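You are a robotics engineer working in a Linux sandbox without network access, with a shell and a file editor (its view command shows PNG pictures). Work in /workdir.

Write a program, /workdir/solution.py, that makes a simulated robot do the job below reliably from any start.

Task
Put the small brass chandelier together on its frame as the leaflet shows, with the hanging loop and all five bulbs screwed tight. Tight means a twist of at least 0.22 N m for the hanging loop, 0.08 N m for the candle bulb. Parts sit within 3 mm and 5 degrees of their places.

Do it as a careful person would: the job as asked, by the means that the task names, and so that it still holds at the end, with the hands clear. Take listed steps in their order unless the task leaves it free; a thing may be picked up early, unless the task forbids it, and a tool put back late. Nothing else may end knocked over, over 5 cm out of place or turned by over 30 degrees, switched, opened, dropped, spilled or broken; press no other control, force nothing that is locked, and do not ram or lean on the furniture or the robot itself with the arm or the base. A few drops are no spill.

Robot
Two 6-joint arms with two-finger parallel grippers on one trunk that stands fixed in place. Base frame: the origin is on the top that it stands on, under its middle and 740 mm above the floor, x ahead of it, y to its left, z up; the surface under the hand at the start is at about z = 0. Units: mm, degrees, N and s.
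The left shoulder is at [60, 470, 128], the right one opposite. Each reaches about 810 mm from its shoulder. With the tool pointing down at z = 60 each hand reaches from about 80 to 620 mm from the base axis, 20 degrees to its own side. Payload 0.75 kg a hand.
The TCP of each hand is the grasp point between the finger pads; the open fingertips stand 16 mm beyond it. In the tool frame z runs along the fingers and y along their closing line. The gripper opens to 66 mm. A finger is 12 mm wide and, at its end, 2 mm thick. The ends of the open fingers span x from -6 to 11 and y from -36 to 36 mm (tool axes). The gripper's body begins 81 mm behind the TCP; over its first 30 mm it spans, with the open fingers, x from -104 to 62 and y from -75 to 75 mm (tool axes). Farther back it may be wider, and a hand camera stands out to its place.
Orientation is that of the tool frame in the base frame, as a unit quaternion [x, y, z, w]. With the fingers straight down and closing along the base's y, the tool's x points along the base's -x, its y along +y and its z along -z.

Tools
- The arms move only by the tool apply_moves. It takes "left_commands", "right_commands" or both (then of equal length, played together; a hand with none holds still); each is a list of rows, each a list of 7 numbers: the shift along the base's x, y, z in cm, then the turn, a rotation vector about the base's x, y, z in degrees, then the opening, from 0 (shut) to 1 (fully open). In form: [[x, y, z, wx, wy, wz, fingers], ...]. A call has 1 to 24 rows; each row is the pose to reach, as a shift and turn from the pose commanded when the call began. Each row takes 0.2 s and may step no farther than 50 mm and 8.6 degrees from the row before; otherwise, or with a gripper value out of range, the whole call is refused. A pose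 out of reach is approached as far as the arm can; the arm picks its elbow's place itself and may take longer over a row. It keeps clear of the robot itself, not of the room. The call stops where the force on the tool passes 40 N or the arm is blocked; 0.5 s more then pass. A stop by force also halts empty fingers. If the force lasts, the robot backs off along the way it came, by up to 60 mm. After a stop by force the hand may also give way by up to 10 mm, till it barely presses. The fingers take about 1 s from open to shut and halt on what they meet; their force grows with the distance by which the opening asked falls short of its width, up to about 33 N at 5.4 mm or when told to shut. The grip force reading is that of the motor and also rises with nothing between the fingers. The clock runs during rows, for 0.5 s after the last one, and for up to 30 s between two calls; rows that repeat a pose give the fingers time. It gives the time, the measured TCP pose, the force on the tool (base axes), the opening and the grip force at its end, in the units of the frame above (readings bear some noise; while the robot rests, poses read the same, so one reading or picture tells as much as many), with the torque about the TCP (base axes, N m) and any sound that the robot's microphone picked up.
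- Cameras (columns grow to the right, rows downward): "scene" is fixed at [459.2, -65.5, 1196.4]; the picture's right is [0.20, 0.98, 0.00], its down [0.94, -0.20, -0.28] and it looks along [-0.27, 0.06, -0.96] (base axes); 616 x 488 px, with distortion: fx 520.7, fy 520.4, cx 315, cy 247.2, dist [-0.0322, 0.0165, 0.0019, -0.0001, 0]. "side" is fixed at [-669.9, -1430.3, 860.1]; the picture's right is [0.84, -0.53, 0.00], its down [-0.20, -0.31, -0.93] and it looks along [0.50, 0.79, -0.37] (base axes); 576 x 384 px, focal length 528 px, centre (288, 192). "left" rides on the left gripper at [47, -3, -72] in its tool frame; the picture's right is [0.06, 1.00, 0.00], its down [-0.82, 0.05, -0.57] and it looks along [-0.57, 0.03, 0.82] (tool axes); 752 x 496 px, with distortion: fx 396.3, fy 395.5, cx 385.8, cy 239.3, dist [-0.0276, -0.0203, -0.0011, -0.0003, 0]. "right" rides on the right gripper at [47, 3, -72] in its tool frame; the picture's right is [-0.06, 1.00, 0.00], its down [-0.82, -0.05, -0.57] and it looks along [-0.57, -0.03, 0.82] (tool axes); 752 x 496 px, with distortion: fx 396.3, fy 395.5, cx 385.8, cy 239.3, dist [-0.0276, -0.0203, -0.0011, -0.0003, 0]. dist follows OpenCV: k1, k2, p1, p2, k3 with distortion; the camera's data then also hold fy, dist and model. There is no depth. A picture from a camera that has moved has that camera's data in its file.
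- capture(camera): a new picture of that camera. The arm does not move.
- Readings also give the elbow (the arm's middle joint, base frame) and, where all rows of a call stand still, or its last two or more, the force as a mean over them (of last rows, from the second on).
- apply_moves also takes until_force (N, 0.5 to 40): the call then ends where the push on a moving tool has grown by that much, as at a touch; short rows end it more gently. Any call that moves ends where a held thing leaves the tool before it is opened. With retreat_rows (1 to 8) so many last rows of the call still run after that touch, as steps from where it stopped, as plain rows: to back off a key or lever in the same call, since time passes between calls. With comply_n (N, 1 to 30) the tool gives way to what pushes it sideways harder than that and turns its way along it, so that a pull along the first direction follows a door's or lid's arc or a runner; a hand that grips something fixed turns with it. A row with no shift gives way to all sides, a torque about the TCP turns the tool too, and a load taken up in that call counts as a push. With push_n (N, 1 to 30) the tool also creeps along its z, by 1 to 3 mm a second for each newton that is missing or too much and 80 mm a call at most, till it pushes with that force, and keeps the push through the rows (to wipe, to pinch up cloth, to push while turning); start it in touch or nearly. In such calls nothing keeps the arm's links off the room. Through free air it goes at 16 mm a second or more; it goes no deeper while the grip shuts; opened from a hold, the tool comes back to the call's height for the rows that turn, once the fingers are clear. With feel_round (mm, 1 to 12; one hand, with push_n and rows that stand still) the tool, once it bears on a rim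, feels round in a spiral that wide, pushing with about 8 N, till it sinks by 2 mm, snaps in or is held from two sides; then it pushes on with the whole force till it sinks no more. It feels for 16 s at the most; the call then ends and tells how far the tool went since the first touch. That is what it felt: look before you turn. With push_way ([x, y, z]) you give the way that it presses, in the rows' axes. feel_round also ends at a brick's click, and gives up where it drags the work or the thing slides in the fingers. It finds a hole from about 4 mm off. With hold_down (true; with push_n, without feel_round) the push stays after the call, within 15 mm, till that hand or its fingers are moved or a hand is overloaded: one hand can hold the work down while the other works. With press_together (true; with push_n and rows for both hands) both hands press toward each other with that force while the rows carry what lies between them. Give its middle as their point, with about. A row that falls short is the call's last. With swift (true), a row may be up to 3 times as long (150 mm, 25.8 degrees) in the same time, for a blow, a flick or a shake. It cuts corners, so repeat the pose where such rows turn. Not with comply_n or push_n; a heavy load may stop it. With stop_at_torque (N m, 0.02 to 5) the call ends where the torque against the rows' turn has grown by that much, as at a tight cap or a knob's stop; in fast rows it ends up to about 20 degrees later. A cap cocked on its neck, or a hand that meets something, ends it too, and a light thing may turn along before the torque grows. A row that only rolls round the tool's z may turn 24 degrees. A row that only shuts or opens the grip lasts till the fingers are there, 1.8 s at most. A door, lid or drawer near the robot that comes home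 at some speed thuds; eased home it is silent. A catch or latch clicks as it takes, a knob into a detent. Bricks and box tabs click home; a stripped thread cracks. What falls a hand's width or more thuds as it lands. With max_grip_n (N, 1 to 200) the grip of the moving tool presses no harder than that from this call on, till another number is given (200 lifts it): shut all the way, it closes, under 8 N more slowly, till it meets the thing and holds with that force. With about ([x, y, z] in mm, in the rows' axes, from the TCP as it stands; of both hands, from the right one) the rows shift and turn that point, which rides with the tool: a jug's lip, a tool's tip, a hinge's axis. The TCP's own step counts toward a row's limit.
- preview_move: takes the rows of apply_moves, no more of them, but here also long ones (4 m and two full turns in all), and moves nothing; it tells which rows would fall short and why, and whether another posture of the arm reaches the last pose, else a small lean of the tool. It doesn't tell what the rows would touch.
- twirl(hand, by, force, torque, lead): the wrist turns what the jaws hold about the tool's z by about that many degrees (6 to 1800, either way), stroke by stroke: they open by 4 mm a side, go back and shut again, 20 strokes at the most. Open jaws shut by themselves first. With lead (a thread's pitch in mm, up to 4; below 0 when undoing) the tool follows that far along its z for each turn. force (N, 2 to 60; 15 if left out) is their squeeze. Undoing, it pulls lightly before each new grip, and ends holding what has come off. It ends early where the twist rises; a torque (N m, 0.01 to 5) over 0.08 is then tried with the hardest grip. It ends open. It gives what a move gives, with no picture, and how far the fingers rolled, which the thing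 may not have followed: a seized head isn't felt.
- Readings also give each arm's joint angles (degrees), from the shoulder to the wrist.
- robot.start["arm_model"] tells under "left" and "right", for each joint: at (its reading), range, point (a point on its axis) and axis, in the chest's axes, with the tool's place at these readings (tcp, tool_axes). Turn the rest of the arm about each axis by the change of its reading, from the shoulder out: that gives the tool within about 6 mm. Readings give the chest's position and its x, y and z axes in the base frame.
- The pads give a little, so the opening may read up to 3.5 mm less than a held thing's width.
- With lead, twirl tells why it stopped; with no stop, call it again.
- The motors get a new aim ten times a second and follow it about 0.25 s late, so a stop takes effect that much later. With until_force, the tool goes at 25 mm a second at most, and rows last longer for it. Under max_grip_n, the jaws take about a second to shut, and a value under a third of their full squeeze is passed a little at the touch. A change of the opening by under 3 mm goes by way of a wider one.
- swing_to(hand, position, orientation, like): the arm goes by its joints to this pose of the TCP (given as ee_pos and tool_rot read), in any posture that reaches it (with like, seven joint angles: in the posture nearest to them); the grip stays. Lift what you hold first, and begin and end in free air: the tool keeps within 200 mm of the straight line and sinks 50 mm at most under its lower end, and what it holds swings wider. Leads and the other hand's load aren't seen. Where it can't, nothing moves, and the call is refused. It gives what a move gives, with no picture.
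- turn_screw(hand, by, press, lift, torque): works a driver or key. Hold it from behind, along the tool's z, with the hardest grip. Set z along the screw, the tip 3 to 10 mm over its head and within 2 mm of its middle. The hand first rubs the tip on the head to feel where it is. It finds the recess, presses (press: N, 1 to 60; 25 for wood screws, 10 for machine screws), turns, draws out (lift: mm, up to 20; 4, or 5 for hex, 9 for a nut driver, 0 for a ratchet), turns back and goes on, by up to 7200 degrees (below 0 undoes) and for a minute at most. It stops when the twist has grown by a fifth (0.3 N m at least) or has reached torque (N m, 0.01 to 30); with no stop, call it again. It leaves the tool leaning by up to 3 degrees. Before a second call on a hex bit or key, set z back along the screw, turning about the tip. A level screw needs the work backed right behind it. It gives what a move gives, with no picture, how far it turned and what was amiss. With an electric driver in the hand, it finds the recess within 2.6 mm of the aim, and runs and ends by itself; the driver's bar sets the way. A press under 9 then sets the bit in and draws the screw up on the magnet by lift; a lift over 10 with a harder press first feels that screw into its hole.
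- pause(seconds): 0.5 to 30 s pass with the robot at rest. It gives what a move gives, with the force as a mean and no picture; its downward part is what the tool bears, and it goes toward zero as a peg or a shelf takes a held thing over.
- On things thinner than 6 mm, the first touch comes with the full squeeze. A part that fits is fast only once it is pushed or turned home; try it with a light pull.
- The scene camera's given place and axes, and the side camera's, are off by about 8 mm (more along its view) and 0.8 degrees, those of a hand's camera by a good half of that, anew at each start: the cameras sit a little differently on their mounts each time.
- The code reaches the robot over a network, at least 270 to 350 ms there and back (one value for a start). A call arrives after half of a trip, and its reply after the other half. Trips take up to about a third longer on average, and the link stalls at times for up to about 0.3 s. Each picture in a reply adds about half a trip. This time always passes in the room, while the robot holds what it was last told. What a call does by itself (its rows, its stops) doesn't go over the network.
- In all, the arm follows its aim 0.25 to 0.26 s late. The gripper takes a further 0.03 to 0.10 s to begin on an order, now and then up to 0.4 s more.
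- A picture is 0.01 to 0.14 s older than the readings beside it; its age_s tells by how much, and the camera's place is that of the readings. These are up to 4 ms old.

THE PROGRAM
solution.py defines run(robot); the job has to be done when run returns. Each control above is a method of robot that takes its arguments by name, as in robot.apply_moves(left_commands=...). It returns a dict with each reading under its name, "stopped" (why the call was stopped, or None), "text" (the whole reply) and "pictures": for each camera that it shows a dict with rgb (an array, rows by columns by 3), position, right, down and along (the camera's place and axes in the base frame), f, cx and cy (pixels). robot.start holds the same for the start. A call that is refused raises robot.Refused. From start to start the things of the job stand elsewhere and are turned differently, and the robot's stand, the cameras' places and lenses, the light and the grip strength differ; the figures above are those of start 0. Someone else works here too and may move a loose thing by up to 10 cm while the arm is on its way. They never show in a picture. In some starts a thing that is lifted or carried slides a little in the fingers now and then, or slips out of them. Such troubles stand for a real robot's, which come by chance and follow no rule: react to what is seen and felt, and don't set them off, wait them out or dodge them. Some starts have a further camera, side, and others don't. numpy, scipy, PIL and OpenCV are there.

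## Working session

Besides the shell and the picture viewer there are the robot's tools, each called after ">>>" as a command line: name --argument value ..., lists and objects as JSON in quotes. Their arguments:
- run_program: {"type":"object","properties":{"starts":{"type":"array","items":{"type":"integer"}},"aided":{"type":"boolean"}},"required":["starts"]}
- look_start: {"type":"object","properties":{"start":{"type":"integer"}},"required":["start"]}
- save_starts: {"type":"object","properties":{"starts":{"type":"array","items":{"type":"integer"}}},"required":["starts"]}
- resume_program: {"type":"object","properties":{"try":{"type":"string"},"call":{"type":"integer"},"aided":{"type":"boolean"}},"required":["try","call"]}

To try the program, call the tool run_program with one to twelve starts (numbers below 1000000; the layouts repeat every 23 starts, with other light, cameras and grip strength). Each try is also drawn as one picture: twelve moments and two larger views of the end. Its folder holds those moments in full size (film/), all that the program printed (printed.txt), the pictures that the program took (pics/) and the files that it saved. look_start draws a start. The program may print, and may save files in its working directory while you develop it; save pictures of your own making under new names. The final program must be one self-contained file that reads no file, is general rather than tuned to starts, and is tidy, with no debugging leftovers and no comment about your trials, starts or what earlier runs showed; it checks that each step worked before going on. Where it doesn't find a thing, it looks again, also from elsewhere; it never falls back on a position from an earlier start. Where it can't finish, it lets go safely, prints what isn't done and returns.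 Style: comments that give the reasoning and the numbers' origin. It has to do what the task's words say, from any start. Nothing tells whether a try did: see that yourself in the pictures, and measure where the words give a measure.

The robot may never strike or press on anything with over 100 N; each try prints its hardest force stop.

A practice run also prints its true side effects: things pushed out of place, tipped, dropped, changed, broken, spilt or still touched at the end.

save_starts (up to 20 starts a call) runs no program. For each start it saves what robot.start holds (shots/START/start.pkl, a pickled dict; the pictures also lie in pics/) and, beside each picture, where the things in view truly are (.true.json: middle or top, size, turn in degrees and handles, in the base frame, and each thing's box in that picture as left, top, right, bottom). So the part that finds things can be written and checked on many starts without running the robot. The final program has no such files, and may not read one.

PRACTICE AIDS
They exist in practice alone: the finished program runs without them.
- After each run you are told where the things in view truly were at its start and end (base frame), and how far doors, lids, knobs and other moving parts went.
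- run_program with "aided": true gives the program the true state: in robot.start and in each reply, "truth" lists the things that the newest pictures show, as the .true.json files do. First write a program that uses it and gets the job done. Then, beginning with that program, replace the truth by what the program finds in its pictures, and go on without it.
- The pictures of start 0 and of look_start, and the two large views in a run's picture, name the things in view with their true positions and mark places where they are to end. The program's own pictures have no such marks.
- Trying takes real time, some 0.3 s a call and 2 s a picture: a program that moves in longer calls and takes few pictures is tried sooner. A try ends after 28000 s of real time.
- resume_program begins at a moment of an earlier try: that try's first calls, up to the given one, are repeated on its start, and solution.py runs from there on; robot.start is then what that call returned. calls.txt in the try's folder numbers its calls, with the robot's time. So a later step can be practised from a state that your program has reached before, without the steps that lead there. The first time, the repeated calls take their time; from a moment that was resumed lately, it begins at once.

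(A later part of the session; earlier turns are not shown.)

>>> run_program --starts '[8,14,16,17,18]' --aided true

```text
start 8: the program ran to its end; ended at 1766 s after 702 calls; force stops 0; side effects: none; picture: runs/033_start8/film.png
truly, at the start (base frame, mm): brass column middle [384.0, 223.0, 41.0], turned -85.0 degrees; brass crown middle [366.0, 348.0, 12.0], turned -79.0 degrees; candle sleeve middle [95.0, 312.0, 29.0], turned -120.0 degrees; candle sleeve middle [69.0, 230.0, 29.0], turned -71.0 degrees; candle sleeve middle [51.0, 187.0, 29.0], turned -91.0 degrees; candle sleeve middle [142.0, 240.0, 29.0], turned -68.0 degrees; candle sleeve middle [318.0, 282.0, 29.0], turned -121.0 degrees; hanging loop middle [255.0, 425.0, 27.0], turned -109.0 degrees; candle bulb middle [172.0, -168.0, 52.0], turned -122.0 degrees; candle bulb middle [136.0, -224.0, 52.0], turned -122.0 degrees; candle bulb middle [101.0, -280.0, 52.0], turned -122.0 degrees; candle bulb middle [210.0, -232.0, 52.0], turned -122.0 degrees; candle bulb middle [174.0, -287.0, 52.0], turned -122.0 degrees; bulb holder middle [164.0, -242.0, 11.0], turned -122.0 degrees; leaflet middle [546.0, -247.0, 133.0], turned -86.0 degrees
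truly, at the end (base frame, mm): brass column middle [300.0, 9.0, 127.0], turned -40.0 degrees; brass crown middle [300.0, 9.0, 180.0], turned -62.0 degrees; candle sleeve middle [255.0, 151.0, 123.0], turned 62.0 degrees; candle sleeve middle [420.0, 97.0, 123.0], turned 76.0 degrees; candle sleeve middle [420.0, -76.0, 123.0], turned -89.0 degrees; candle sleeve middle [153.0, 10.0, 123.0], turned -19.0 degrees; candle sleeve middle [254.0, -130.0, 123.0], turned -28.0 degrees; hanging loop middle [300.0, 10.0, 219.0], turned 106.0 degrees; candle bulb middle [420.0, 97.0, 182.0], turned -94.0 degrees; candle bulb middle [254.0, -131.0, 182.0], turned 107.0 degrees; candle bulb middle [152.0, 10.0, 182.0], turned -25.0 degrees; candle bulb middle [420.0, -77.0, 182.0], turned -16.0 degrees; candle bulb middle [254.0, 151.0, 182.0], turned -149.0 degrees; bulb holder middle [164.0, -243.0, 11.0], turned -122.0 degrees; leaflet middle [546.0, -247.0, 133.0], turned -86.0 degrees; tall side middle [270.0, 724.0, 51.0], turned 0.0 degrees
 one
628   swept -90.0 -149.77 [-2.5  0.8 -1.8  0.3  0.2 -0. ] [-0.3  2.7 -0.1] [ -5.   7. -15.] 32.8 
629    try 3 [ 7. 10. 27.] 32.3 -0.72 
630    try 6 [-5. -4. 19.] 32.3 -3.56 
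631    try 9 [-8. -9. 28.] 32.1 -6.61 
635  spot [-0.1  0.1 -0.2 -0.  -0.   0. ] 75 0.93 [k81] est-truth [11.6 -1.8 -0.3] tilt 0
635 DONE bulb 4 [  -0.1    0.1   -0.2   -0.    -0.  -156.4] 
635 GRIP bulb 5 right [ 148.5 -226.1    7.9] up 1.0 pitch 20.0 depth 6.0 score 43.0 
640  spot [ 0.4 -0.3  0.4 -0.   0.   0. ] 93 0.97 [k82] est-truth [12.9 -2.4  0.2] tilt 0
642  spot [-0.5  0.2 -0.4  0.  -0.1  0. ] 168 0.92 [k83] est-truth [12.3 -2.2 -0.2] tilt 0
647  shut 32.9 [ 1.4 -1.1 -0.5 -0.1 -0.2 -0. ] 
649  held [ 0.   1.1 -0.1  1.5 -0.1] 123 0.89 est tilt 1.57 [k84] est-truth [12.4 -1.9 -0.7] tilt 2
651  held [ 0.1 -0.  -0.1  0.2 -0. ] 123 0.93 est tilt 0.36 [k85] est-truth [11.6 -1.5 -0.3] tilt 1
651  local [-0.2 -0.1 -0.   0.1  0.1 -0. ] 249 0.94 [k86]
652    over [-0.7 -0.3  7.6] tilt [0.  0.1] F [ 0.  -0.2  0.3] w 32.9 
653    down [-0.2  0.  -5.8] tilt [ 0.2 -0.1] F [-3.8 -6.3 10.4] w 32.9 
655    turned [-0.6  0.4 -6.8] tilt [ 0.3 -0.5] F [-3.9 -6.6  6.3] w 32.9 
656    pulled [ 0.4 -0.  -6.7] tilt [-0.8  0.1] F [  2.2   0.  -13.7] w 32.9 
659  stroke 330.0 right -30.0 0 
663  spot [ 0.2 -0.1 -0.5 -0.1 -0.2 -0. ] 71 0.97 [k87] est-truth [12.3 -1.5 -0.2] tilt 0
665  spot [ 0.4 -0.1 -0.2  0.3 -0.2  0. ] 138 0.98 [k88] est-truth [12.6 -1.8 -0.4] tilt 0
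668   shut 32.7 [-0.4 -0.  -1.2  0.3  0.1  0. ] [-4.  6.  0.] 
670   swept -30.0 -344.83 [ 0.1 -0.  -3.2 -1.   0.9  0. ] [-2.6 -3.2 -1.6] [-10.  35.   2.] 32.7 
676   shut 32.1 [-0.3 -0.2 -0.3  0.2 -0.1  0.4] [-7.  8.  1.] 
678   swept -30.0 -344.42 [-0.   0.1 -2.2 -0.7  0.7  0. ] [-0.9 -2.2  0.8] [-9. 28.  4.] 32.1 
684   shut 32.8 [-1.2 -0.4  0.2  0.1 -0.   0.3] [-4. 12. -1.] 
686   swept -30.0 -344.84 [-0.1 -0.6 -1.9 -0.9  0.8  0. ] [-2.8 -5.   4.1] [-20.  41.   3.] 32.8 
692   shut 32.0 [ 0.3  0.4 -0.2  0.3 -0.   0.2] [-30. -12.   0.] 
  STOP 693 stopped in row 11 (right hand): the torque grew by the amount asked; the commanded pose is now the measured one
694   swept -30.0 -104.46 [ 0.2 -0.  -0.7  0.  -0.5 -0. ] [0.2 0.4 1.1] [-11.   6.  -2.] 32.0 
695    try 3 [ 23. -28.  44.] 32.0 -0.15 
696    try 6 [10.  0. 53.] 32.0 -2.07 
700  spot [-0.1 -0.2 -0.1 -0.   0.  -0. ] 72 0.99 [k89] est-truth [12.1 -1.7 -0.3] tilt 0
700 DONE bulb 5 [  -0.1   -0.2   -0.1   -0.    -0.  -106.5] 
The chandelier is put together.
cpu 309 calls 702

start 14: the program ran to its end; ended at 1828 s after 725 calls; force stops 0; side effects: none; picture: runs/033_start14/film.png
truly, at the start (base frame, mm): brass column middle [410.0, 265.0, 41.0], turned -107.0 degrees; brass crown middle [377.0, 369.0, 12.0], turned -84.0 degrees; candle sleeve middle [89.0, 329.0, 29.0], turned -114.0 degrees; candle sleeve middle [58.0, 274.0, 29.0], turned -95.0 degrees; candle sleeve middle [210.0, 189.0, 29.0], turned -130.0 degrees; candle sleeve middle [233.0, 350.0, 29.0], turned -104.0 degrees; candle sleeve middle [271.0, 223.0, 29.0], turned -122.0 degrees; hanging loop middle [311.0, 449.0, 27.0], turned -124.0 degrees; candle bulb middle [295.0, -214.0, 52.0], turned -117.0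 degrees; candle bulb middle [265.0, -273.0, 52.0], turned -117.0 degrees; candle bulb middle [235.0, -332.0, 52.0], turned -117.0 degrees; candle bulb middle [339.0, -273.0, 52.0], turned -117.0 degrees; candle bulb middle [309.0, -332.0, 52.0], turned -117.0 degrees; bulb holder middle [295.0, -288.0, 11.0], turned -117.0 degrees; leaflet middle [547.0, -206.0, 133.0], turned -87.0 degrees
truly, at the end (base frame, mm): brass column middle [301.0, 10.0, 127.0], turned -79.0 degrees; brass crown middle [300.0, 10.0, 180.0], turned -97.0 degrees; candle sleeve middle [255.0, 151.0, 123.0], turned 122.0 degrees; candle sleeve middle [254.0, -130.0, 123.0], turned -149.0 degrees; candle sleeve middle [152.0, 9.0, 123.0], turned 117.0 degrees; candle sleeve middle [419.0, 97.0, 123.0], turned -68.0 degrees; candle sleeve middle [419.0, -76.0, 123.0], turned -71.0 degrees; hanging loop middle [300.0, 10.0, 219.0], turned 106.0 degrees; candle bulb middle [152.0, 10.0, 182.0], turned -117.0 degrees; candle bulb middle [420.0, -77.0, 182.0], turned -129.0 degrees; candle bulb middle [254.0, -131.0, 182.0], turned 15.0 degrees; candle bulb middle [254.0, 151.0, 182.0], turned -99.0 degrees; candle bulb middle [420.0, 97.0, 182.0], turned -118.0 degrees; bulb holder middle [294.0, -288.0, 11.0], turned -117.0 degrees; tall side middle [270.0, 724.0, 51.0], turned 0.0 degrees; leaflet middle [547.0, -206.0, 133.0], turned -87.0 degrees
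e torque grew by the amount asked; the commanded pose is now the measured one
651   swept 60.0 -18.6 [ 0.  -0.  -1.7 -0.3 -0.   0. ] [0.3 0.7 0.8] [-5.  4. -5.] 32.2 
652    try 3 [-4.  3. 36.] 32.2 -0.13 
653    try 6 [-13.   2.  51.] 32.5 -1.98 
657  spot [-0.  -0.  -0.3  0.  -0.   0. ] 72 0.92 [k81] est-truth [ 0.3 -1.5 -0.5] tilt 0
657 DONE bulb 4 [ -0.   -0.   -0.3   0.   -0.  -20.6] 
657 GRIP bulb 5 right [ 233.3 -334.2    7.8] up 1.0 pitch 20.0 depth 6.0 score 43.0 
661  spot [-0.3  0.3 -0.1 -0.1 -0.   0. ] 91 0.99 [k82] est-truth [-1.9 -1.8 -0.4] tilt 0
663  spot [-0.2 -0.5 -0.4 -0.   0.1 -0. ] 150 0.96 [k83] est-truth [-2.1 -2.3 -0.8] tilt 0
667  shut 32.8 [0.5 0.2 1.3 0.5 0.1 0.2] 
669  held [ 0.1  0.3 -0.4  0.  -0. ] 126 0.95 est tilt 0.44 [k84] est-truth [-1.9 -2.  -0.1] tilt 1
671  held [0.1 0.  0.  0.1 0. ] 125 0.94 est tilt 0.29 [k85] est-truth [-0.7 -3.  -0.6] tilt 0
671  local [ 0.1 -0.2  0.  -0.   0.  -0. ] 318 0.96 [k86]
674    over [-0.1 -0.2  6.3] tilt [0.  0.1] F [-0.7 -0.3 -0.6] w 32.8 
675    down [ 0.4  0.2 -6.2] tilt [-0.1 -0. ] F [-1.  -2.3  8.6] w 32.8 
677    turned [ 0.1 -0.1 -6.7] tilt [ 0.2 -0.2] F [-0.9 -4.1  2.2] w 32.8 
678    pulled [ 1.  -0.7 -6.4] tilt [-1.   0.3] F [  1.4   0.5 -14.9] w 32.8 
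681  stroke 330.0 right -30.0 0 
685  spot [ 0.2 -0.3 -0.4 -0.  -0.1 -0. ] 69 0.99 [k87] est-truth [-0.3 -2.3 -0. ] tilt 0
687  spot [ 0.2  0.1 -0.2  0.1 -0.2  0. ] 140 0.98 [k88] est-truth [-0.3 -2.3 -0.2] tilt 0
691   shut 32.5 [-0.3 -0.5  0.6  0.  -0.1 -0.1] [-6. -8.  1.] 
693   swept -30.0 -345.02 [ 0.  -0.4 -2.2 -0.5  0.7  0. ] [-2.  -4.5  3. ] [ 3. 18.  3.] 32.7 
699   shut 31.7 [-0.1 -0.  -0.9  0.2 -0.3  0. ] [ 6. 13.  6.] 
701   swept -30.0 -345.02 [ 0.1  0.1 -2.7 -0.8  1.   0. ] [-2.1 -3.   2.5] [-5. 34.  4.] 31.7 
707   shut 32.5 [ 0.4  0.4 -0.8  0.4 -0.3 -0.2] [21. 15.  1.] 
709   swept -30.0 -344.34 [ 0.2  0.9 -2.7 -0.3  0.5  0. ] [ 0.3 -0.5  0. ] [-3. 14.  1.] 32.5 
715   shut 32.2 [-0.5 -0.5 -1.1  0.  -0.1  0.3] [-27.  -5.   3.] 
  STOP 716 stopped in row 11 (right hand): the torque grew by the amount asked; the commanded pose is now the measured one
717   swept -30.0 -104.83 [-0.5  0.3 -1.5 -0.  -0.2 -0. ] [ 0.2 -0.1  0.1] [-3.  5.  3.] 32.2 
718    try 3 [ 5. -4. 43.] 32.2 0.0 
719    try 6 [-7.  8. 62.] 32.1 -1.56 
723  spot [-0.2  0.1 -0.4  0.1 -0.   0. ] 70 0.97 [k89] est-truth [-0.6 -2.  -0.6] tilt 0
723 DONE bulb 5 [  -0.2    0.1   -0.4    0.1    0.  -106.4] 
The chandelier is put together.
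cpu 305 calls 725

start 16: the program ran to its end; ended at 1777 s after 708 calls; force stops 0; side effects: none; picture: runs/033_start16/film.png
truly, at the start (base frame, mm): brass column middle [384.0, 239.0, 41.0], turned -107.0 degrees; brass crown middle [407.0, 341.0, 12.0], turned -63.0 degrees; candle sleeve middle [81.0, 313.0, 29.0], turned -112.0 degrees; candle sleeve middle [103.0, 265.0, 29.0], turned -63.0 degrees; candle sleeve middle [219.0, 217.0, 29.0], turned -67.0 degrees; candle sleeve middle [310.0, 270.0, 29.0], turned -58.0 degrees; candle sleeve middle [330.0, 333.0, 29.0], turned -128.0 degrees; hanging loop middle [328.0, 435.0, 27.0], turned -92.0 degrees; candle bulb middle [285.0, -230.0, 52.0], turned -126.0 degrees; candle bulb middle [246.0, -283.0, 52.0], turned -126.0 degrees; candle bulb middle [207.0, -337.0, 52.0], turned -126.0 degrees; candle bulb middle [318.0, -296.0, 52.0], turned -126.0 degrees; candle bulb middle [279.0, -349.0, 52.0], turned -126.0 degrees; leaflet middle [525.0, -234.0, 133.0], turned -99.0 degrees; bulb holder middle [272.0, -303.0, 11.0], turned -126.0 degrees
truly, at the end (base frame, mm): brass column middle [300.0, 10.0, 127.0], turned 34.0 degrees; brass crown middle [300.0, 10.0, 180.0], turned -103.0 degrees; candle sleeve middle [254.0, 151.0, 123.0], turned -140.0 degrees; candle sleeve middle [152.0, 9.0, 123.0], turned 2.0 degrees; candle sleeve middle [254.0, -130.0, 123.0], turned -20.0 degrees; candle sleeve middle [420.0, 97.0, 123.0], turned -3.0 degrees; candle sleeve middle [420.0, -77.0, 123.0], turned -117.0 degrees; hanging loop middle [300.0, 10.0, 219.0], turned -18.0 degrees; candle bulb middle [152.0, 10.0, 182.0], turned 12.0 degrees; candle bulb middle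 [420.0, -77.0, 182.0], turned -125.0 degrees; candle bulb middle [254.0, -131.0, 182.0], turned 13.0 degrees; candle bulb middle [254.0, 151.0, 182.0], turned -99.0 degrees; candle bulb middle [420.0, 97.0, 182.0], turned -134.0 degrees; bulb holder middle [272.0, -303.0, 11.0], turned -126.0 degrees; leaflet middle [525.0, -234.0, 133.0], turned -99.0 degrees; tall side middle [270.0, 724.0, 51.0], turned 0.0 degrees
5 -47.43 [ 0.8 -0.7 -1.1 -0.1  0.1  0. ] [0.4 0.9 2.2] [-12.   5.   2.] 32.3 
630    try 3 [10.  3. 40.] 32.3 -0.11 
631    try 6 [-8.  6. 44.] 32.3 -2.72 
635  spot [ 0.1 -0.4 -0.2 -0.1 -0.1  0. ] 75 0.96 [k81] est-truth [ 3.8 -1.7 -0.3] tilt 0
635 DONE bulb 4 [  0.1  -0.4  -0.2  -0.1  -0.1 -50.2] 
635 GRIP bulb 5 right [ 211.9 -337.9    8. ] up 1.0 pitch 20.0 depth 6.0 score 43.0 
639  spot [-0.3  0.   0.2 -0.1 -0.  -0. ] 96 0.99 [k82] est-truth [5.6 0.2 0. ] tilt 0
641  spot [ 0.1 -0.1 -0.5 -0.1  0.  -0. ] 156 0.91 [k83] est-truth [ 5.7  0.2 -0.4] tilt 0
645  shut 32.2 [ 0.4  0.6  0.4  0.2  0.1 -0.1] 
647  held [ 0.7  0.9 -0.2 -0.1 -0.1] 127 0.93 est tilt 0.24 [k84] est-truth [ 5.7 -0.3 -0.1] tilt 0
649  held [-0.   0.1  0.2  0.  -0. ] 129 0.9 est tilt 0.11 [k85] est-truth [ 4.3 -1.2 -0.9] tilt 0
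649  local [ 0.1 -0.   0.1 -0.   0.   0. ] 368 0.9 [k86]
656    over [-0.  -1.   5.3] tilt [-0.1  0. ] F [ 0.3 -0.6 -1.6] w 32.0 
657    down [ 0.5 -0.4 -6.7] tilt [ 0.1 -0. ] F [-3.  -3.   9.8] w 32.0 
659    turned [-0.7 -0.5 -7.1] tilt [ 0.5 -0.2] F [-1.8 -1.1  3.9] w 32.0 
660    pulled [ 0.1 -1.  -6.6] tilt [-0.8  0.5] F [  3.5   3.7 -15.7] w 32.0 
663  stroke 330.0 right -30.0 0 
667  spot [ 0.6  0.2 -0.1  0.  -0.   0. ] 71 0.99 [k87] est-truth [ 5.1 -0.5  0.2] tilt 0
669  spot [-0.1 -0.1 -0.4 -0.1  0.  -0. ] 155 0.97 [k88] est-truth [ 5.  -0.6 -0.2] tilt 0
672   shut 32.4 [ 0.6  0.1 -0.9  0.1 -0.  -0.1] [-5.  5.  1.] 
674   swept -30.0 -345.02 [ 0.6  0.1 -3.1 -0.4  0.5  0. ] [ 2.3  3.2 -4.4] [-2.  4.  2.] 32.4 
680   shut 31.5 [-0.4 -1.   0.1  0.3 -0.1 -0.1] [2. 9. 3.] 
682   swept -30.0 -344.86 [ 0.4 -0.8 -2.2 -0.7  0.8  0. ] [-0.2 -3.9  3.9] [-10.  32.  -2.] 31.5 
688   shut 32.6 [-0.6 -1.3 -0.7  0.1 -0.   0.3] [-3.  8. -2.] 
690   swept -30.0 -344.94 [ 0.3 -1.3 -2.9 -0.9  0.9  0. ] [-2.1 -3.7  1.3] [-5. 34.  4.] 32.6 
696   shut 31.6 [-0.7 -0.9 -0.4  0.1 -0.2  0. ] [ 0. 10.  5.] 
  STOP 697 stopped in row 10 (right hand): the torque grew by the amount asked; the commanded pose is now the measured one
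698   swept -30.0 -100.12 [-1.1  0.6 -0.9 -0.1 -0.1  0. ] [-0.3  0.2  2.2] [ -8.   9. -14.] 31.6 
699    try 3 [ 3.  0. 15.] 31.6 -0.58 
700    try 6 [ 8. -6. 15.] 31.6 -3.31 
701    try 9 [13. -7. 49.] 31.6 -4.76 
702    try 12 [-13.  14.  64.] 31.7 -6.44 
706  spot [ 0.3 -0.2 -0.2 -0.  -0.   0. ] 76 0.97 [k89] est-truth [ 4.8 -0.9 -0.4] tilt 0
706 DONE bulb 5 [   0.3   -0.2   -0.2    0.    -0.1 -106.6] 
The chandelier is put together.
cpu 312 calls 708

start 17: the program ran to its end; ended at 1717 s after 692 calls; force stops 0; side effects: none; picture: runs/033_start17/film.png
truly, at the start (base frame, mm): brass column middle [236.0, 203.0, 41.0], turned -99.0 degrees; brass crown middle [316.0, 345.0, 12.0], turned -57.0 degrees; candle sleeve middle [64.0, 335.0, 29.0], turned -71.0 degrees; candle sleeve middle [150.0, 313.0, 29.0], turned -82.0 degrees; candle sleeve middle [62.0, 166.0, 29.0], turned -87.0 degrees; candle sleeve middle [164.0, 384.0, 29.0], turned -115.0 degrees; candle sleeve middle [143.0, 195.0, 29.0], turned -120.0 degrees; hanging loop middle [253.0, 431.0, 27.0], turned -98.0 degrees; candle bulb middle [162.0, -215.0, 52.0], turned -71.0 degrees; candle bulb middle [184.0, -277.0, 52.0], turned -71.0 degrees; candle bulb middle [205.0, -340.0, 52.0], turned -71.0 degrees; candle bulb middle [235.0, -225.0, 52.0], turned -71.0 degrees; candle bulb middle [257.0, -287.0, 52.0], turned -71.0 degrees; leaflet middle [476.0, -222.0, 133.0], turned -109.0 degrees; bulb holder middle [215.0, -267.0, 11.0], turned -71.0 degrees
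truly, at the end (base frame, mm): brass column middle [301.0, 10.0, 127.0], turned -121.0 degrees; brass crown middle [300.0, 10.0, 180.0], turned -96.0 degrees; candle sleeve middle [255.0, 150.0, 123.0], turned -179.0 degrees; candle sleeve middle [254.0, -130.0, 123.0], turned -173.0 degrees; candle sleeve middle [420.0, -77.0, 123.0], turned 177.0 degrees; candle sleeve middle [152.0, 9.0, 123.0], turned -25.0 degrees; candle sleeve middle [420.0, 97.0, 123.0], turned -10.0 degrees; hanging loop middle [300.0, 10.0, 219.0], turned -71.0 degrees; candle bulb middle [420.0, 97.0, 182.0], turned -42.0 degrees; candle bulb middle [152.0, 10.0, 182.0], turned 78.0 degrees; candle bulb middle [254.0, -131.0, 182.0], turned 61.0 degrees; candle bulb middle [420.0, -77.0, 182.0], turned -17.0 degrees; candle bulb middle [254.0, 151.0, 182.0], turned -98.0 degrees; bulb holder middle [215.0, -267.0, 11.0], turned -71.0 degrees; leaflet middle [476.0, -222.0, 133.0], turned -109.0 degrees; tall side middle [270.0, 724.0, 51.0], turned 0.0 degrees
wept 60.0 -16.78 [-0.5  0.3 -0.  -0.1 -0.4 -0. ] [-0.1  1.7  1.2] [-21.   1. -15.] 32.7 
615    try 3 [-28.  -8.  21.] 32.7 -0.34 
616    try 6 [-10.   1.  35.] 32.5 -2.43 
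617    try 9 [ 8. -6. 29.] 32.0 -5.8 
621  spot [ 0.3  0.  -0.2  0.  -0.   0. ] 77 0.94 [k81] est-truth [ 4.2  0.  -0.4] tilt 0
621 DONE bulb 4 [  0.3   0.   -0.2   0.   -0.  -22.6] 
621 GRIP bulb 5 right [ 207.3 -339.9    7.9] up 1.0 pitch 20.0 depth 6.0 score 43.0 
625  spot [-0.3 -0.2  0.4 -0.   0.   0. ] 101 0.94 [k82] est-truth [2.1 0.  0.2] tilt 0
627  spot [ 0.1 -0.2 -0.3 -0.2  0.   0. ] 162 0.93 [k83] est-truth [ 2.2 -0.  -0.1] tilt 0
631  shut 32.1 [ 0.1 -0.2  0.6  0.1 -0.1 -0.2] 
633  held [ 0.   0.4 -0.1 -0.  -0.1] 131 0.9 est tilt 0.3 [k84] est-truth [2.1 0.  0.1] tilt 0
635  held [-0.1  0.1  0.2  0.2 -0. ] 132 0.9 est tilt 0.49 [k85] est-truth [ 3.4 -0.4 -0.3] tilt 1
635  local [ 0.1 -0.1  0.1  0.   0.  -0. ] 331 0.93 [k86]
638    over [-0.2 -0.1  7.3] tilt [-0.1 -0.1] F [0.7 1.9 0.3] w 32.1 
639    down [-0.4 -0.4 -6.6] tilt [ 0.1 -0.2] F [-0.7 -0.6  6.4] w 32.1 
641    turned [-0.7 -0.1 -7.3] tilt [ 0.4 -0.1] F [-2.1 -3.8  4.7] w 32.0 
642    pulled [ 0.4 -0.6 -7. ] tilt [-0.8  0.4] F [  2.9   0.8 -15.2] w 32.0 
645  stroke 330.0 right -30.0 0 
649  spot [ 0.5  0.  -0.6 -0.1 -0.2  0. ] 74 0.96 [k87] est-truth [ 3.8 -0.2 -0.2] tilt 0
651  spot [ 0.3  0.1 -0.2  0.4 -0.3  0. ] 161 0.98 [k88] est-truth [ 4.  -0.4 -0.5] tilt 0
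655   shut 32.3 [-0.4 -0.1 -0.6 -0.  -0.2 -0.2] [-5.  8.  0.] 
657   swept -30.0 -345.31 [-0.1  0.2 -3.  -0.6  0.6  0. ] [-1.1 -2.7  2.3] [ 6. 29.  0.] 31.9 
664   shut 32.4 [-0.1  0.2  0.7  0.  -0.   0.4] [ 8. -8. -2.] 
666   swept -30.0 -344.18 [-0.2  0.3 -0.9 -0.1 -0.1 -0. ] [ 0.3  1.1 -4. ] [10.  2.  8.] 32.4 
673   shut 32.2 [-0.9 -0.6 -0.7 -0.2  0.4  0.5] [ 7. -5.  4.] 
675   swept -30.0 -344.66 [-0.2 -0.9 -2.8 -0.5  0.  -0. ] [-1.8 -2.5 -2.2] [5. 3. 5.] 32.1 
681   shut 32.6 [ 0.2  0.4 -0.6  0.2  0.3  0.1] [10. -1.  0.] 
  STOP 682 stopped in row 11 (right hand): the torque grew by the amount asked; the commanded pose is now the measured one
683   swept -30.0 -109.56 [-0.3  0.  -1.1  0.2 -0.1  0. ] [0.3 1.5 0.1] [ -4.   9. -19.] 32.5 
684    try 3 [ 4.  5. 17.] 32.5 -0.62 
685    try 6 [ 7.  6. 27.] 31.8 -2.94 
686    try 9 [14. -9. 39.] 31.7 -5.36 
690  spot [-0.1 -0.1 -0.3  0.   0.   0. ] 80 0.94 [k89] est-truth [ 3.3 -0.3 -0.5] tilt 0
690 DONE bulb 5 [  -0.1   -0.1   -0.3   -0.     0.  -114.9] 
The chandelier is put together.
cpu 284 calls 692

start 18: the program ran to its end; ended at 1707 s after 725 calls; force stops 0; side effects: none; picture: runs/033_start18/film.png
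truly, at the start (base frame, mm): brass column middle [401.0, 170.0, 41.0], turned -67.0 degrees; brass crown middle [411.0, 323.0, 12.0], turned -106.0 degrees; candle sleeve middle [35.0, 270.0, 29.0], turned -66.0 degrees; candle sleeve middle [156.0, 207.0, 29.0], turned -66.0 degrees; candle sleeve middle [259.0, 240.0, 29.0], turned -105.0 degrees; candle sleeve middle [155.0, 307.0, 29.0], turned -127.0 degrees; candle sleeve middle [266.0, 300.0, 29.0], turned -83.0 degrees; hanging loop middle [233.0, 472.0, 27.0], turned -59.0 degrees; candle bulb middle [216.0, -210.0, 52.0], turned -67.0 degrees; candle bulb middle [242.0, -271.0, 52.0], turned -67.0 degrees; candle bulb middle [269.0, -331.0, 52.0], turned -67.0 degrees; candle bulb middle [290.0, -214.0, 52.0], turned -67.0 degrees; candle bulb middle [316.0, -275.0, 52.0], turned -67.0 degrees; bulb holder middle [273.0, -257.0, 11.0], turned -67.0 degrees; leaflet middle [513.0, -288.0, 133.0], turned -92.0 degrees
truly, at the end (base frame, mm): brass column middle [300.0, 10.0, 127.0], turned 61.0 degrees; brass crown middle [300.0, 9.0, 180.0], turned 83.0 degrees; candle sleeve middle [255.0, -131.0, 123.0], turned 43.0 degrees; candle sleeve middle [420.0, -77.0, 123.0], turned -49.0 degrees; candle sleeve middle [152.0, 10.0, 123.0], turned 8.0 degrees; candle sleeve middle [255.0, 150.0, 123.0], turned -56.0 degrees; candle sleeve middle [420.0, 97.0, 123.0], turned 2.0 degrees; hanging loop middle [300.0, 10.0, 219.0], turned 173.0 degrees; candle bulb middle [152.0, 10.0, 182.0], turned 15.0 degrees; candle bulb middle [420.0, -77.0, 182.0], turned 55.0 degrees; candle bulb middle [254.0, 151.0, 182.0], turned -56.0 degrees; candle bulb middle [254.0, -131.0, 182.0], turned -91.0 degrees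; candle bulb middle [420.0, 97.0, 182.0], turned -120.0 degrees; bulb holder middle [272.0, -258.0, 11.0], turned -67.0 degrees; leaflet middle [513.0, -288.0, 133.0], turned -92.0 degrees; tall side middle [270.0, 724.0, 51.0], turned 0.0 degrees
48  spot [ 0.3  0.1 -0.3 -0.  -0.2 -0. ] 157 0.98 [k86] est-truth [ 1.9 -0.9 -0.7] tilt 0
650  shut 32.5 [-1.4 -0.4 -0.7  0.1  0.5  0.2] 
652  held [ 0.9  1.4 -0.3  0.8 -0.9] 129 0.98 est tilt 1.47 [k87] est-truth [ 2.7 -1.4 -0.7] tilt 1
654  held [0.  0.1 0.2 0.  0. ] 131 0.89 est tilt 0.63 [k88] est-truth [ 2.2 -1.5 -0.8] tilt 1
654  local [-0.   0.  -0.   0.   0.1  0. ] 353 0.93 [k89]
659    over [-0.5  0.   5.9] tilt [-0.   0.2] F [ 0.  -0.1 -0.6] w 32.5 
660    down [-0.1 -0.3 -6.1] tilt [ 0.3 -0.1] F [-1.4 -0.9  5.3] w 32.5 
662    turned [-0.4  0.9 -7.2] tilt [ 0.3 -0.5] F [-2.9 -6.4  5.1] w 32.0 
663    pulled [ 1.1  0.3 -6.6] tilt [-1.2  0.1] F [  2.2   1.3 -14. ] w 32.0 
666  stroke 330.0 right -30.0 0 
670  spot [-0.  -0.1 -0.6 -0.   0.  -0. ] 74 0.96 [k90] est-truth [ 2.6 -1.  -0.2] tilt 0
672  spot [-0.3 -0.1 -0.2  0.   0.  -0. ] 158 0.97 [k91] est-truth [ 2.3 -1.2 -0.4] tilt 0
675   shut 32.2 [ 0.5  0.1  0.6  0.2  0.1 -0. ] [-12.  -3.   3.] 
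677   swept -30.0 -344.99 [-0.1  0.  -1.6 -0.1 -0.1 -0. ] [ 2.6  3.2 -0.5] [3. 2. 5.] 32.2 
683   shut 32.2 [-0.   0.  -0.7 -0.1  0.3 -0.2] [ 5.  5. -2.] 
685   swept -30.0 -344.64 [-0.  -0.  -3.  -0.3  0.   0. ] [1.8 3.1 0.2] [-9. 28.  3.] 32.2 
691   shut 32.1 [ 0.4  0.  -0.7  0.1  0.1  0.1] [-2. -7.  2.] 
693   swept -30.0 -344.55 [-0.1  0.5 -2.7 -0.3  0.   0. ] [ 2.   4.5 -5.2] [-4.  9.  5.] 32.3 
699   shut 32.5 [-0.3 -0.3 -1.4 -0.1  0.1  0.2] [11.  9. -4.] 
  STOP 700 stopped in row 11 (right hand): the torque grew by the amount asked; the commanded pose is now the measured one
701   swept -30.0 -104.08 [-0.4 -0.2 -1.9  0.2  0.   0. ] [-0.1  0.6  1.3] [-18.   2. -11.] 32.5 
702    try 3 [ 30. -10.  15.] 32.5 -0.88 
703    try 6 [23. -1. 16.] 32.5 -3.96 
704    try 9 [21. -5. 13.] 32.5 -6.98 
705    try 12 [ 2. 10. 21.] 31.9 -9.15 
706    try 15 [ 2. -1. 26.] 32.1 -12.31 
712   shut 32.0 [-0.2 -0.3 -0.8 -0.2 -0.   0.1] [-5.  1.  2.] 
  STOP 713 stopped in row 2 (right hand): the torque grew by the amount asked; the commanded pose is now the measured one
714   swept -30.0 -30.83 [-0.2 -0.3 -0.7 -0.2  0.1 -0. ] [-0.8 -0.5  0.8] [-16. -14. -16.] 32.2 
715    try 3 [-18. -13.  15.] 32.3 -0.61 
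716    try 6 [-23. -11.  15.] 32.3 -4.28 
717    try 9 [-1.  7. 49.] 32.2 -4.89 
718    try 12 [ 9.  5. 43.] 32.8 -8.16 
722  spot [-0.1  0.1 -0.5 -0.  -0.1 -0. ] 77 0.92 [k92] est-truth [ 2.4 -0.9 -0.6] tilt 0
722 DONE bulb 5 [ -0.1   0.1  -0.5   0.   -0.1 -39. ] 
The chandelier is put together.
cpu 312 calls 725
```

```bash
cd /workdir; grep -E "^(column|crown|hanging|sleeve|bulb)|SHIFT" runs/033*/printed.txt; for s in 8 18; do echo == $s; awk '/GRIP hanging/{p=1} /DONE hanging/{print; p=0} p' runs/033_start$s/printed.txt | cut -c1-170; done
```

```text
== 8
99 GRIP hanging loop left [266.3 424.   -0.1] up 1.0 pitch 40.0 depth -10.0 score 42.25 
103  spot [-0.2 -0.5 -0.4 -0.1 -0.1  0. ] 96 0.9 [k12] est-truth [11.  -1.4 -1.2] tilt 0
105  spot [-0.8 -1.4  1.4 -0.   0.4 -0.8] 200 0.78 [k13] est-truth [10.4 -2.9  0.2] tilt 0
108  shut 6.2 [ 0.3 -0.1 -1.  -0.  -0.  -0.4] 
110  held [-2.  -1.6 -1.1  0.   0. ] 107 0.8 est tilt 0.34 [k14] est-truth [10.1 -3.3  0. ] tilt 1
112  held [ 0.3 -0.1 -0.1  0.   0. ] 106 0.8 est tilt 0.24 [k15] est-truth [10.  -0.6 -0.3] tilt 0
112  local [-0.2  0.1 -0.   0.1 -0.   0.1] 122 0.98 [k16]
113    over [-0.6 -0.1  7.2] tilt [ 0.2 -0.2] F [ 0.7 -1.7  1.6] w 6.2 
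114    down [ 0.1 -3.   1.5] tilt [-0.7  1. ] F [ 0.1 -0.9  8.9] w 6.2 
  TEXT 115 the left tool went since the first touch: [-1.7, 1.9, -1.4]
115    felt [-1.3 -0.7  0.3] tilt [-1.1  1. ] F [-0.   0.6  6.9] w 6.2 
117    turned [-3.1  0.1  0.1] tilt [-0.7 -0.2] F [-4.   9.9 11.8] w 6.2 
118    pulled [-3.2  0.6  0.2] tilt [-0.5 -1.5] F [-2.   3.  -2.3] w 6.2 
119    pulled [-3.2  0.9  0.2] tilt [-0.3 -2.3] F [0.  3.  0.3] w 6.2 
120    pulled [-3.1  1.2  0.2] tilt [-0.8 -2.7] F [  2.7  -5.3 -10.4] w 6.2 
123  stroke 165.0 left 15.0 45 
126  spot [ 0.2  1.2  0.3  0.  -0.   1.1] 110 0.87 [k17] est-truth [11.9 -0.4 -0.5] tilt 0
128  spot [-0.1  0.4 -0.1  0.3 -0.3 -1. ] 203 0.72 [k18] est-truth [11.7 -0.1 -0.6] tilt 0
132   shut 6.1 [-1.1 -0.7 -0.4  0.4  0.7  0.3] [ 4. 21. -2.] 
133   swept -112.92 -134.34 [-2.1 -1.2  0.   0.5  0.3 -0. ] [-3.8  2.6 -0.4] [15.  0. 11.] 6.1 
138   shut 5.4 [ 4.3  2.5  1.3 -0.1 -0.1  0.5] [ 7. 13. -2.] 
139   swept 15.0 -135.47 [-6.5 -3.6  0.9 -0.7 -0.2 -0. ] [-3.6  1.1  0. ] [-8.  0. 11.] 5.4 
144   shut 5.7 [3.2 2.8 1.3 0.2 0.  0.7] [-4.  3. -7.] 
145   swept 15.0 -135.02 [-5.  -3.7  1.  -0.9 -0.2 -0. ] [-3.8  0.7  0.1] [-2. -2.  6.] 6.2 
150   shut 5.9 [ 2.2  2.   0.1  0.3 -0.1  0.7] [-7. -7. -8.] 
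151   swept 15.0 -134.84 [-4.7 -2.3 -0.3 -0.3 -0.1 -0. ] [-4.5  3.  -1.3] [-5. -8. 11.] 5.9 
156   shut 5.7 [ 2.2  1.5 -0.1  0.4 -0.2  0.6] [ 7.  7. -1.] 
157   swept 15.0 -134.7 [-4.7 -2.6 -0.7 -0.4 -0.1 -0. ] [-2.9  2.4 -0.5] [-3.  2.  8.] 5.6 
162   shut 5.7 [ 2.2  1.6 -0.2  0.5 -0.1  0.6] [16. 17.  4.] 
163   swept 15.0 -135.01 [-4.6 -2.5 -0.2 -0.6 -0.1 -0. ] [-4.1  1.8 -1.8] [ 6. -8.  7.] 5.7 
168   shut 5.7 [ 2.1  0.7  0.1  0.2 -0.2  0.4] [  3.  -2. -12.] 
169   swept 15.0 -134.67 [-3.9 -2.4 -0.4 -0.3  0.2 -0. ] [-3.2  2.5 -1.5] [ 6. -7. 13.] 5.6 
177   shut 5.6 [ 2.6  3.8 -1.1 -0.1  0.1  0.4] [ 1. -3. 11.] 
178   swept 15.0 -135.69 [-5.3 -2.7 -1.   0.7 -0.3 -0. ] [-4.2 -0.2  0. ] [ -8. -11.   6.] 5.6 
184   shut 5.8 [ 3.7  2.  -0.3  0.2 -0.   0.6] [-3.  4. -9.] 
185   swept 15.0 -135.13 [-5.4 -4.1 -0.9 -0.8 -0.6 -0. ] [-3.1 -1.5 -2.1] [-4. -7.  2.] 5.8 
190   shut 5.8 [ 3.   2.4  0.2  0.3 -0.1  0.7] [-4.  1. -4.] 
191   swept 15.0 -134.98 [-4.9 -3.1  0.1 -0.7 -0.  -0. ] [-2.8  0.3 -1.6] [ 1. -3. 10.] 5.8 
196   shut 6.0 [ 3.2  1.  -1.1  0.5  0.   0.4] [  1.   4. -16.] 
197   swept 15.0 -134.85 [-4.9 -3.6 -1.5 -0.3 -0.1 -0. ] [-4.6  2.  -1.4] [-4. -8. 13.] 5.8 
202   shut 5.8 [ 3.6  1.7 -0.2  0.3 -0.1  0.8] [ 0.  3. -8.] 
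203   swept 15.0 -135.36 [-5.3 -3.9 -0.6 -0.5  0.1 -0. ] [-4.4  1.5 -1.6] [ 0. -6. 13.] 5.8 
208   shut 5.8 [ 3.8  1.9 -0.4  0.2 -0.1  0.7] [-5.  2. -3.] 
  STOP 209 stopped in row 13 (left hand): the torque grew by the amount asked; the commanded pose is now the measured one
210   swept 15.0 -71.59 [ 1.6 -3.7 -0.8 -0.5  0.2  0. ] [-0.1  0.2  0.3] [-2.  9.  2.] 5.8 
211    try 3 [ 7. -2. 27.] 6.0 -2.05 
212    try 6 [ -6. -20.  41.] 6.1 -5.08 
213    try 9 [-21. -37.  55.] 6.3 -8.08 
214    try 12 [  2. -32.  60.] 6.3 -10.85 
218  spot [ 0.1  0.2 -0.3  0.1 -0.4 -0.7] 96 0.56 [k19] est-truth [11.6 -1.5 -1.7] tilt 0
218 DONE hanging loop [  0.1   0.2  -0.3   0.4  -0.3 -83.1] 
== 18
104 GRIP hanging loop left [232.5 470.1  -0.1] up 1.0 pitch 30.0 depth -10.0 score 39.15 
108  spot [-0.3 -0.   0.5  0.1  0.1  0.5] 103 0.87 [k12] est-truth [-0.7 -2.  -0.3] tilt 0
110  spot [ 0.1 -0.4  0.3  0.3  0.1 -0.4] 189 0.86 [k13] est-truth [-0.5 -2.5  0.1] tilt 0
116  shut 6.0 [-0.4  0.4 -0.1 -0.1  0.1 -0.4] 
118  held [ 2.6 -0.5  0.6  0.   0. ] 115 0.83 est tilt 0.36 [k14] est-truth [ 0.  -2.1 -0.1] tilt 0
121  held [ 0.  -0.1 -0.1 -0.   0. ] 111 0.77 est tilt 0.38 [k15] est-truth [ 1.4 -0.5 -1. ] tilt 0
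121  local [-0.   0.   0.1  0.1 -0.   0. ] 94 0.95 [k16]
124    over [-0.5 -0.2  4.8] tilt [ 0.3 -0.2] F [-1.   1.8 -1.2] w 5.9 
125    down [ 1.2 -0.4 -0.9] tilt [-0.6  0.4] F [-1.3  2.   5.5] w 6.0 
  STOP 126 stopped in row 2 (left hand): it sank and bears again, or is held from two sides; the commanded pose is now the measured one
  TEXT 126 the left tool went since the first touch: [4.7, -3.3, -5.4]
127    felt [ 5.8 -4.  -6.3] tilt [-0.8  1.1] F [ 0.8 -1.9  1.3] w 6.0 
129    lifted [ 0.6  1.1 22.8] tilt [ 0.1 -0.1] F [-1.4  2.6 -2.7] w 6.0 
130  held [-2.7  0.3 -6.5  0.7 17.8] 115 0.77 est tilt 18.07 [k17] est-truth [ 0.1  0.4 -0.2] tilt 21
132  held [-0.2  0.   0.2  0.   0. ] 116 0.8 est tilt 0.31 [k18] est-truth [-0.  -1.1 -0.8] tilt 3
132  local [-0.3  0.1 -0.   0.   0.1  0.1] 83 0.95 [k19]
133    over [ 0.6 -0.4  5.8] tilt [-0.1 -0.4] F [ 1.4 -5.1  1.9] w 5.9 
134    down [-0.3 -0.8 -1.5] tilt [-0.5  0.5] F [ 1.2 -5.2  4.9] w 5.9 
  TEXT 135 the left tool went since the first touch: [3.3, 1.2, -3.0]
135    felt [ 3.4 -0.2 -4.5] tilt [-1.8  2.3] F [ 1.1 -0.6  6.9] w 3.8 
137    turned [ 2.5 -0.1 -4.5] tilt [-1.3 -0.6] F [ 14.  -14.7   6.4] w 4.0 
138    pulled [ 1.8  0.4 -4.1] tilt [-0.6 -1.5] F [ 18.5 -23.  -13.3] w 4.0 
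141  stroke 172.5 left 15.0 45 
144  spot [-0.1  0.5  0.1  0.3 -0.3  0.4] 99 0.38 [k20] est-truth [ 1.4 -0.7 -0.7] tilt 0
146  spot [-0.9  0.5  0.3  0.4  0.1  0.6] 185 0.51 [k21] est-truth [ 0.8 -0.7 -0.5] tilt 0
150   shut 6.3 [ 3.8  0.6  0.8 -0.2  0.5  0.8] [-11.   7.   0.] 
151   swept -44.91 -142.35 [-0.3 -1.4  0.7  0.4  0.3  0. ] [-4.2  3.5 -0.1] [ 4. -7. 12.] 5.9 
157   shut 6.3 [ 2.7  1.2 -0.3  0.  -0.4  0.7] [ 3. 15. -4.] 
158   swept 15.0 -141.93 [ 0.1 -0.9 -0.6  0.7  0.3 -0. ] [-3.1  2.8 -2.8] [ 5.  3. 12.] 6.3 
164   shut 6.1 [ 3.1  0.7 -2.7  0.4 -0.   0.4] [13.  0. -2.] 
165   swept 15.0 -142.62 [-0.3 -0.5 -3.   0.6 -0.3 -0. ] [-4.2  1.7 -0.1] [-11.  -8.   8.] 6.3 
171   shut 6.6 [2.4 0.2 0.4 0.3 0.  0.2] [12. 18. -4.] 
172   swept 15.0 -141.95 [ 0.  -0.4 -0.2  0.2 -0.1 -0. ] [-3.3  4.5 -0.9] [ 4. -3. 11.] 6.5 
177   shut 5.8 [ 1.7  1.3  0.8  0.1 -0.2  0.6] [-1.  1. -1.] 
178   swept 15.0 -141.72 [ 0.7 -0.   0.5 -0.1  0.1 -0. ] [-2.9  2.5 -0.4] [ 7. -6. 10.] 5.8 
184   shut 6.2 [ 1.2  0.9 -2.4  0.2 -0.2  0.3] [12. -2.  8.] 
185   swept 15.0 -142.03 [ 0.9  0.1 -2.9  0.3  0.2  0. ] [-3.8  3.1  0.2] [10. -3.  9.] 6.2 
190   shut 6.1 [ 4.1  2.   0.2  0.3 -0.   0.7] [ 0.  3. -3.] 
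191   swept 15.0 -142.32 [-1.  -1.4 -0.3 -0.   0.4  0. ] [-5.6  3.6 -2.2] [ 0. -2. 13.] 6.1 
196   shut 6.3 [ 3.6  0.1 -0.   0.3  0.   0.1] [17.  8. -4.] 
197   swept 15.0 -141.84 [-0.9 -1.1 -0.6 -0.1  0.2 -0. ] [-2.8  2.6 -1.4] [ 2. -1.  9.] 6.2 
202   shut 6.1 [ 2.8  2.1  0.7 -0.1 -0.2  0.9] [-13.   2.  -5.] 
203   swept 15.0 -142.11 [-0.5 -0.8  0.2  0.1  0.3  0. ] [-4.4  5.2  0.1] [ 2. -5. 10.] 6.1 
208   shut 6.1 [ 2.   0.9  0.4  0.3 -0.   0.5] [ 2. -1. -6.] 
209   swept 15.0 -141.87 [ 0.4 -0.  -0.2 -0.1  0.1 -0. ] [-2.   1.8 -0.5] [ 3. -9. 12.] 6.1 
214   shut 6.2 [ 1.6  0.9  0.6  0.  -0.1  0.6] [-1.  9. -9.] 
215   swept 15.0 -141.96 [ 0.9  0.3  0.1 -0.2  0.2 -0. ] [-2.7  1.5  0.1] [ 7. -9.  4.] 6.2 
220   shut 6.3 [ 2.8  0.5 -0.3  0.1 -0.2  0.4] [17. 15.  4.] 
221   swept 15.0 -142.05 [-0.1 -0.5 -0.6 -0.1  0.4  0. ] [-5.2  3.1 -1.8] [-3. -1.  9.] 6.2 
226   shut 6.2 [ 3.   2.3  1.  -0.1 -0.1  0.8] [-3.  3. -4.] 
  STOP 227 stopped in row 5 (left hand): the torque grew by the amount asked; the commanded pose is now the measured one
228   swept 15.0 -10.65 [ 3.2  1.7  0.8 -1.  -0.2  0. ] [ 2.3 -2.4 -2.5] [-16.   4.  -9.] 6.2 
229    try 3 [-1. -5. 15.] 6.2 -1.44 
230    try 6 [21. -5. 57.] 6.2 -3.68 
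231    try 9 [24. 16. 60.] 7.5 -6.17 
235  spot [ 0.9 -0.1  0.1  0.1  0.   0.4] 96 0.5 [k22] est-truth [ 2.6 -1.2 -1.3] tilt 0
235 DONE hanging loop [  0.9  -0.1   0.1   0.    0.  -16.4] 
```

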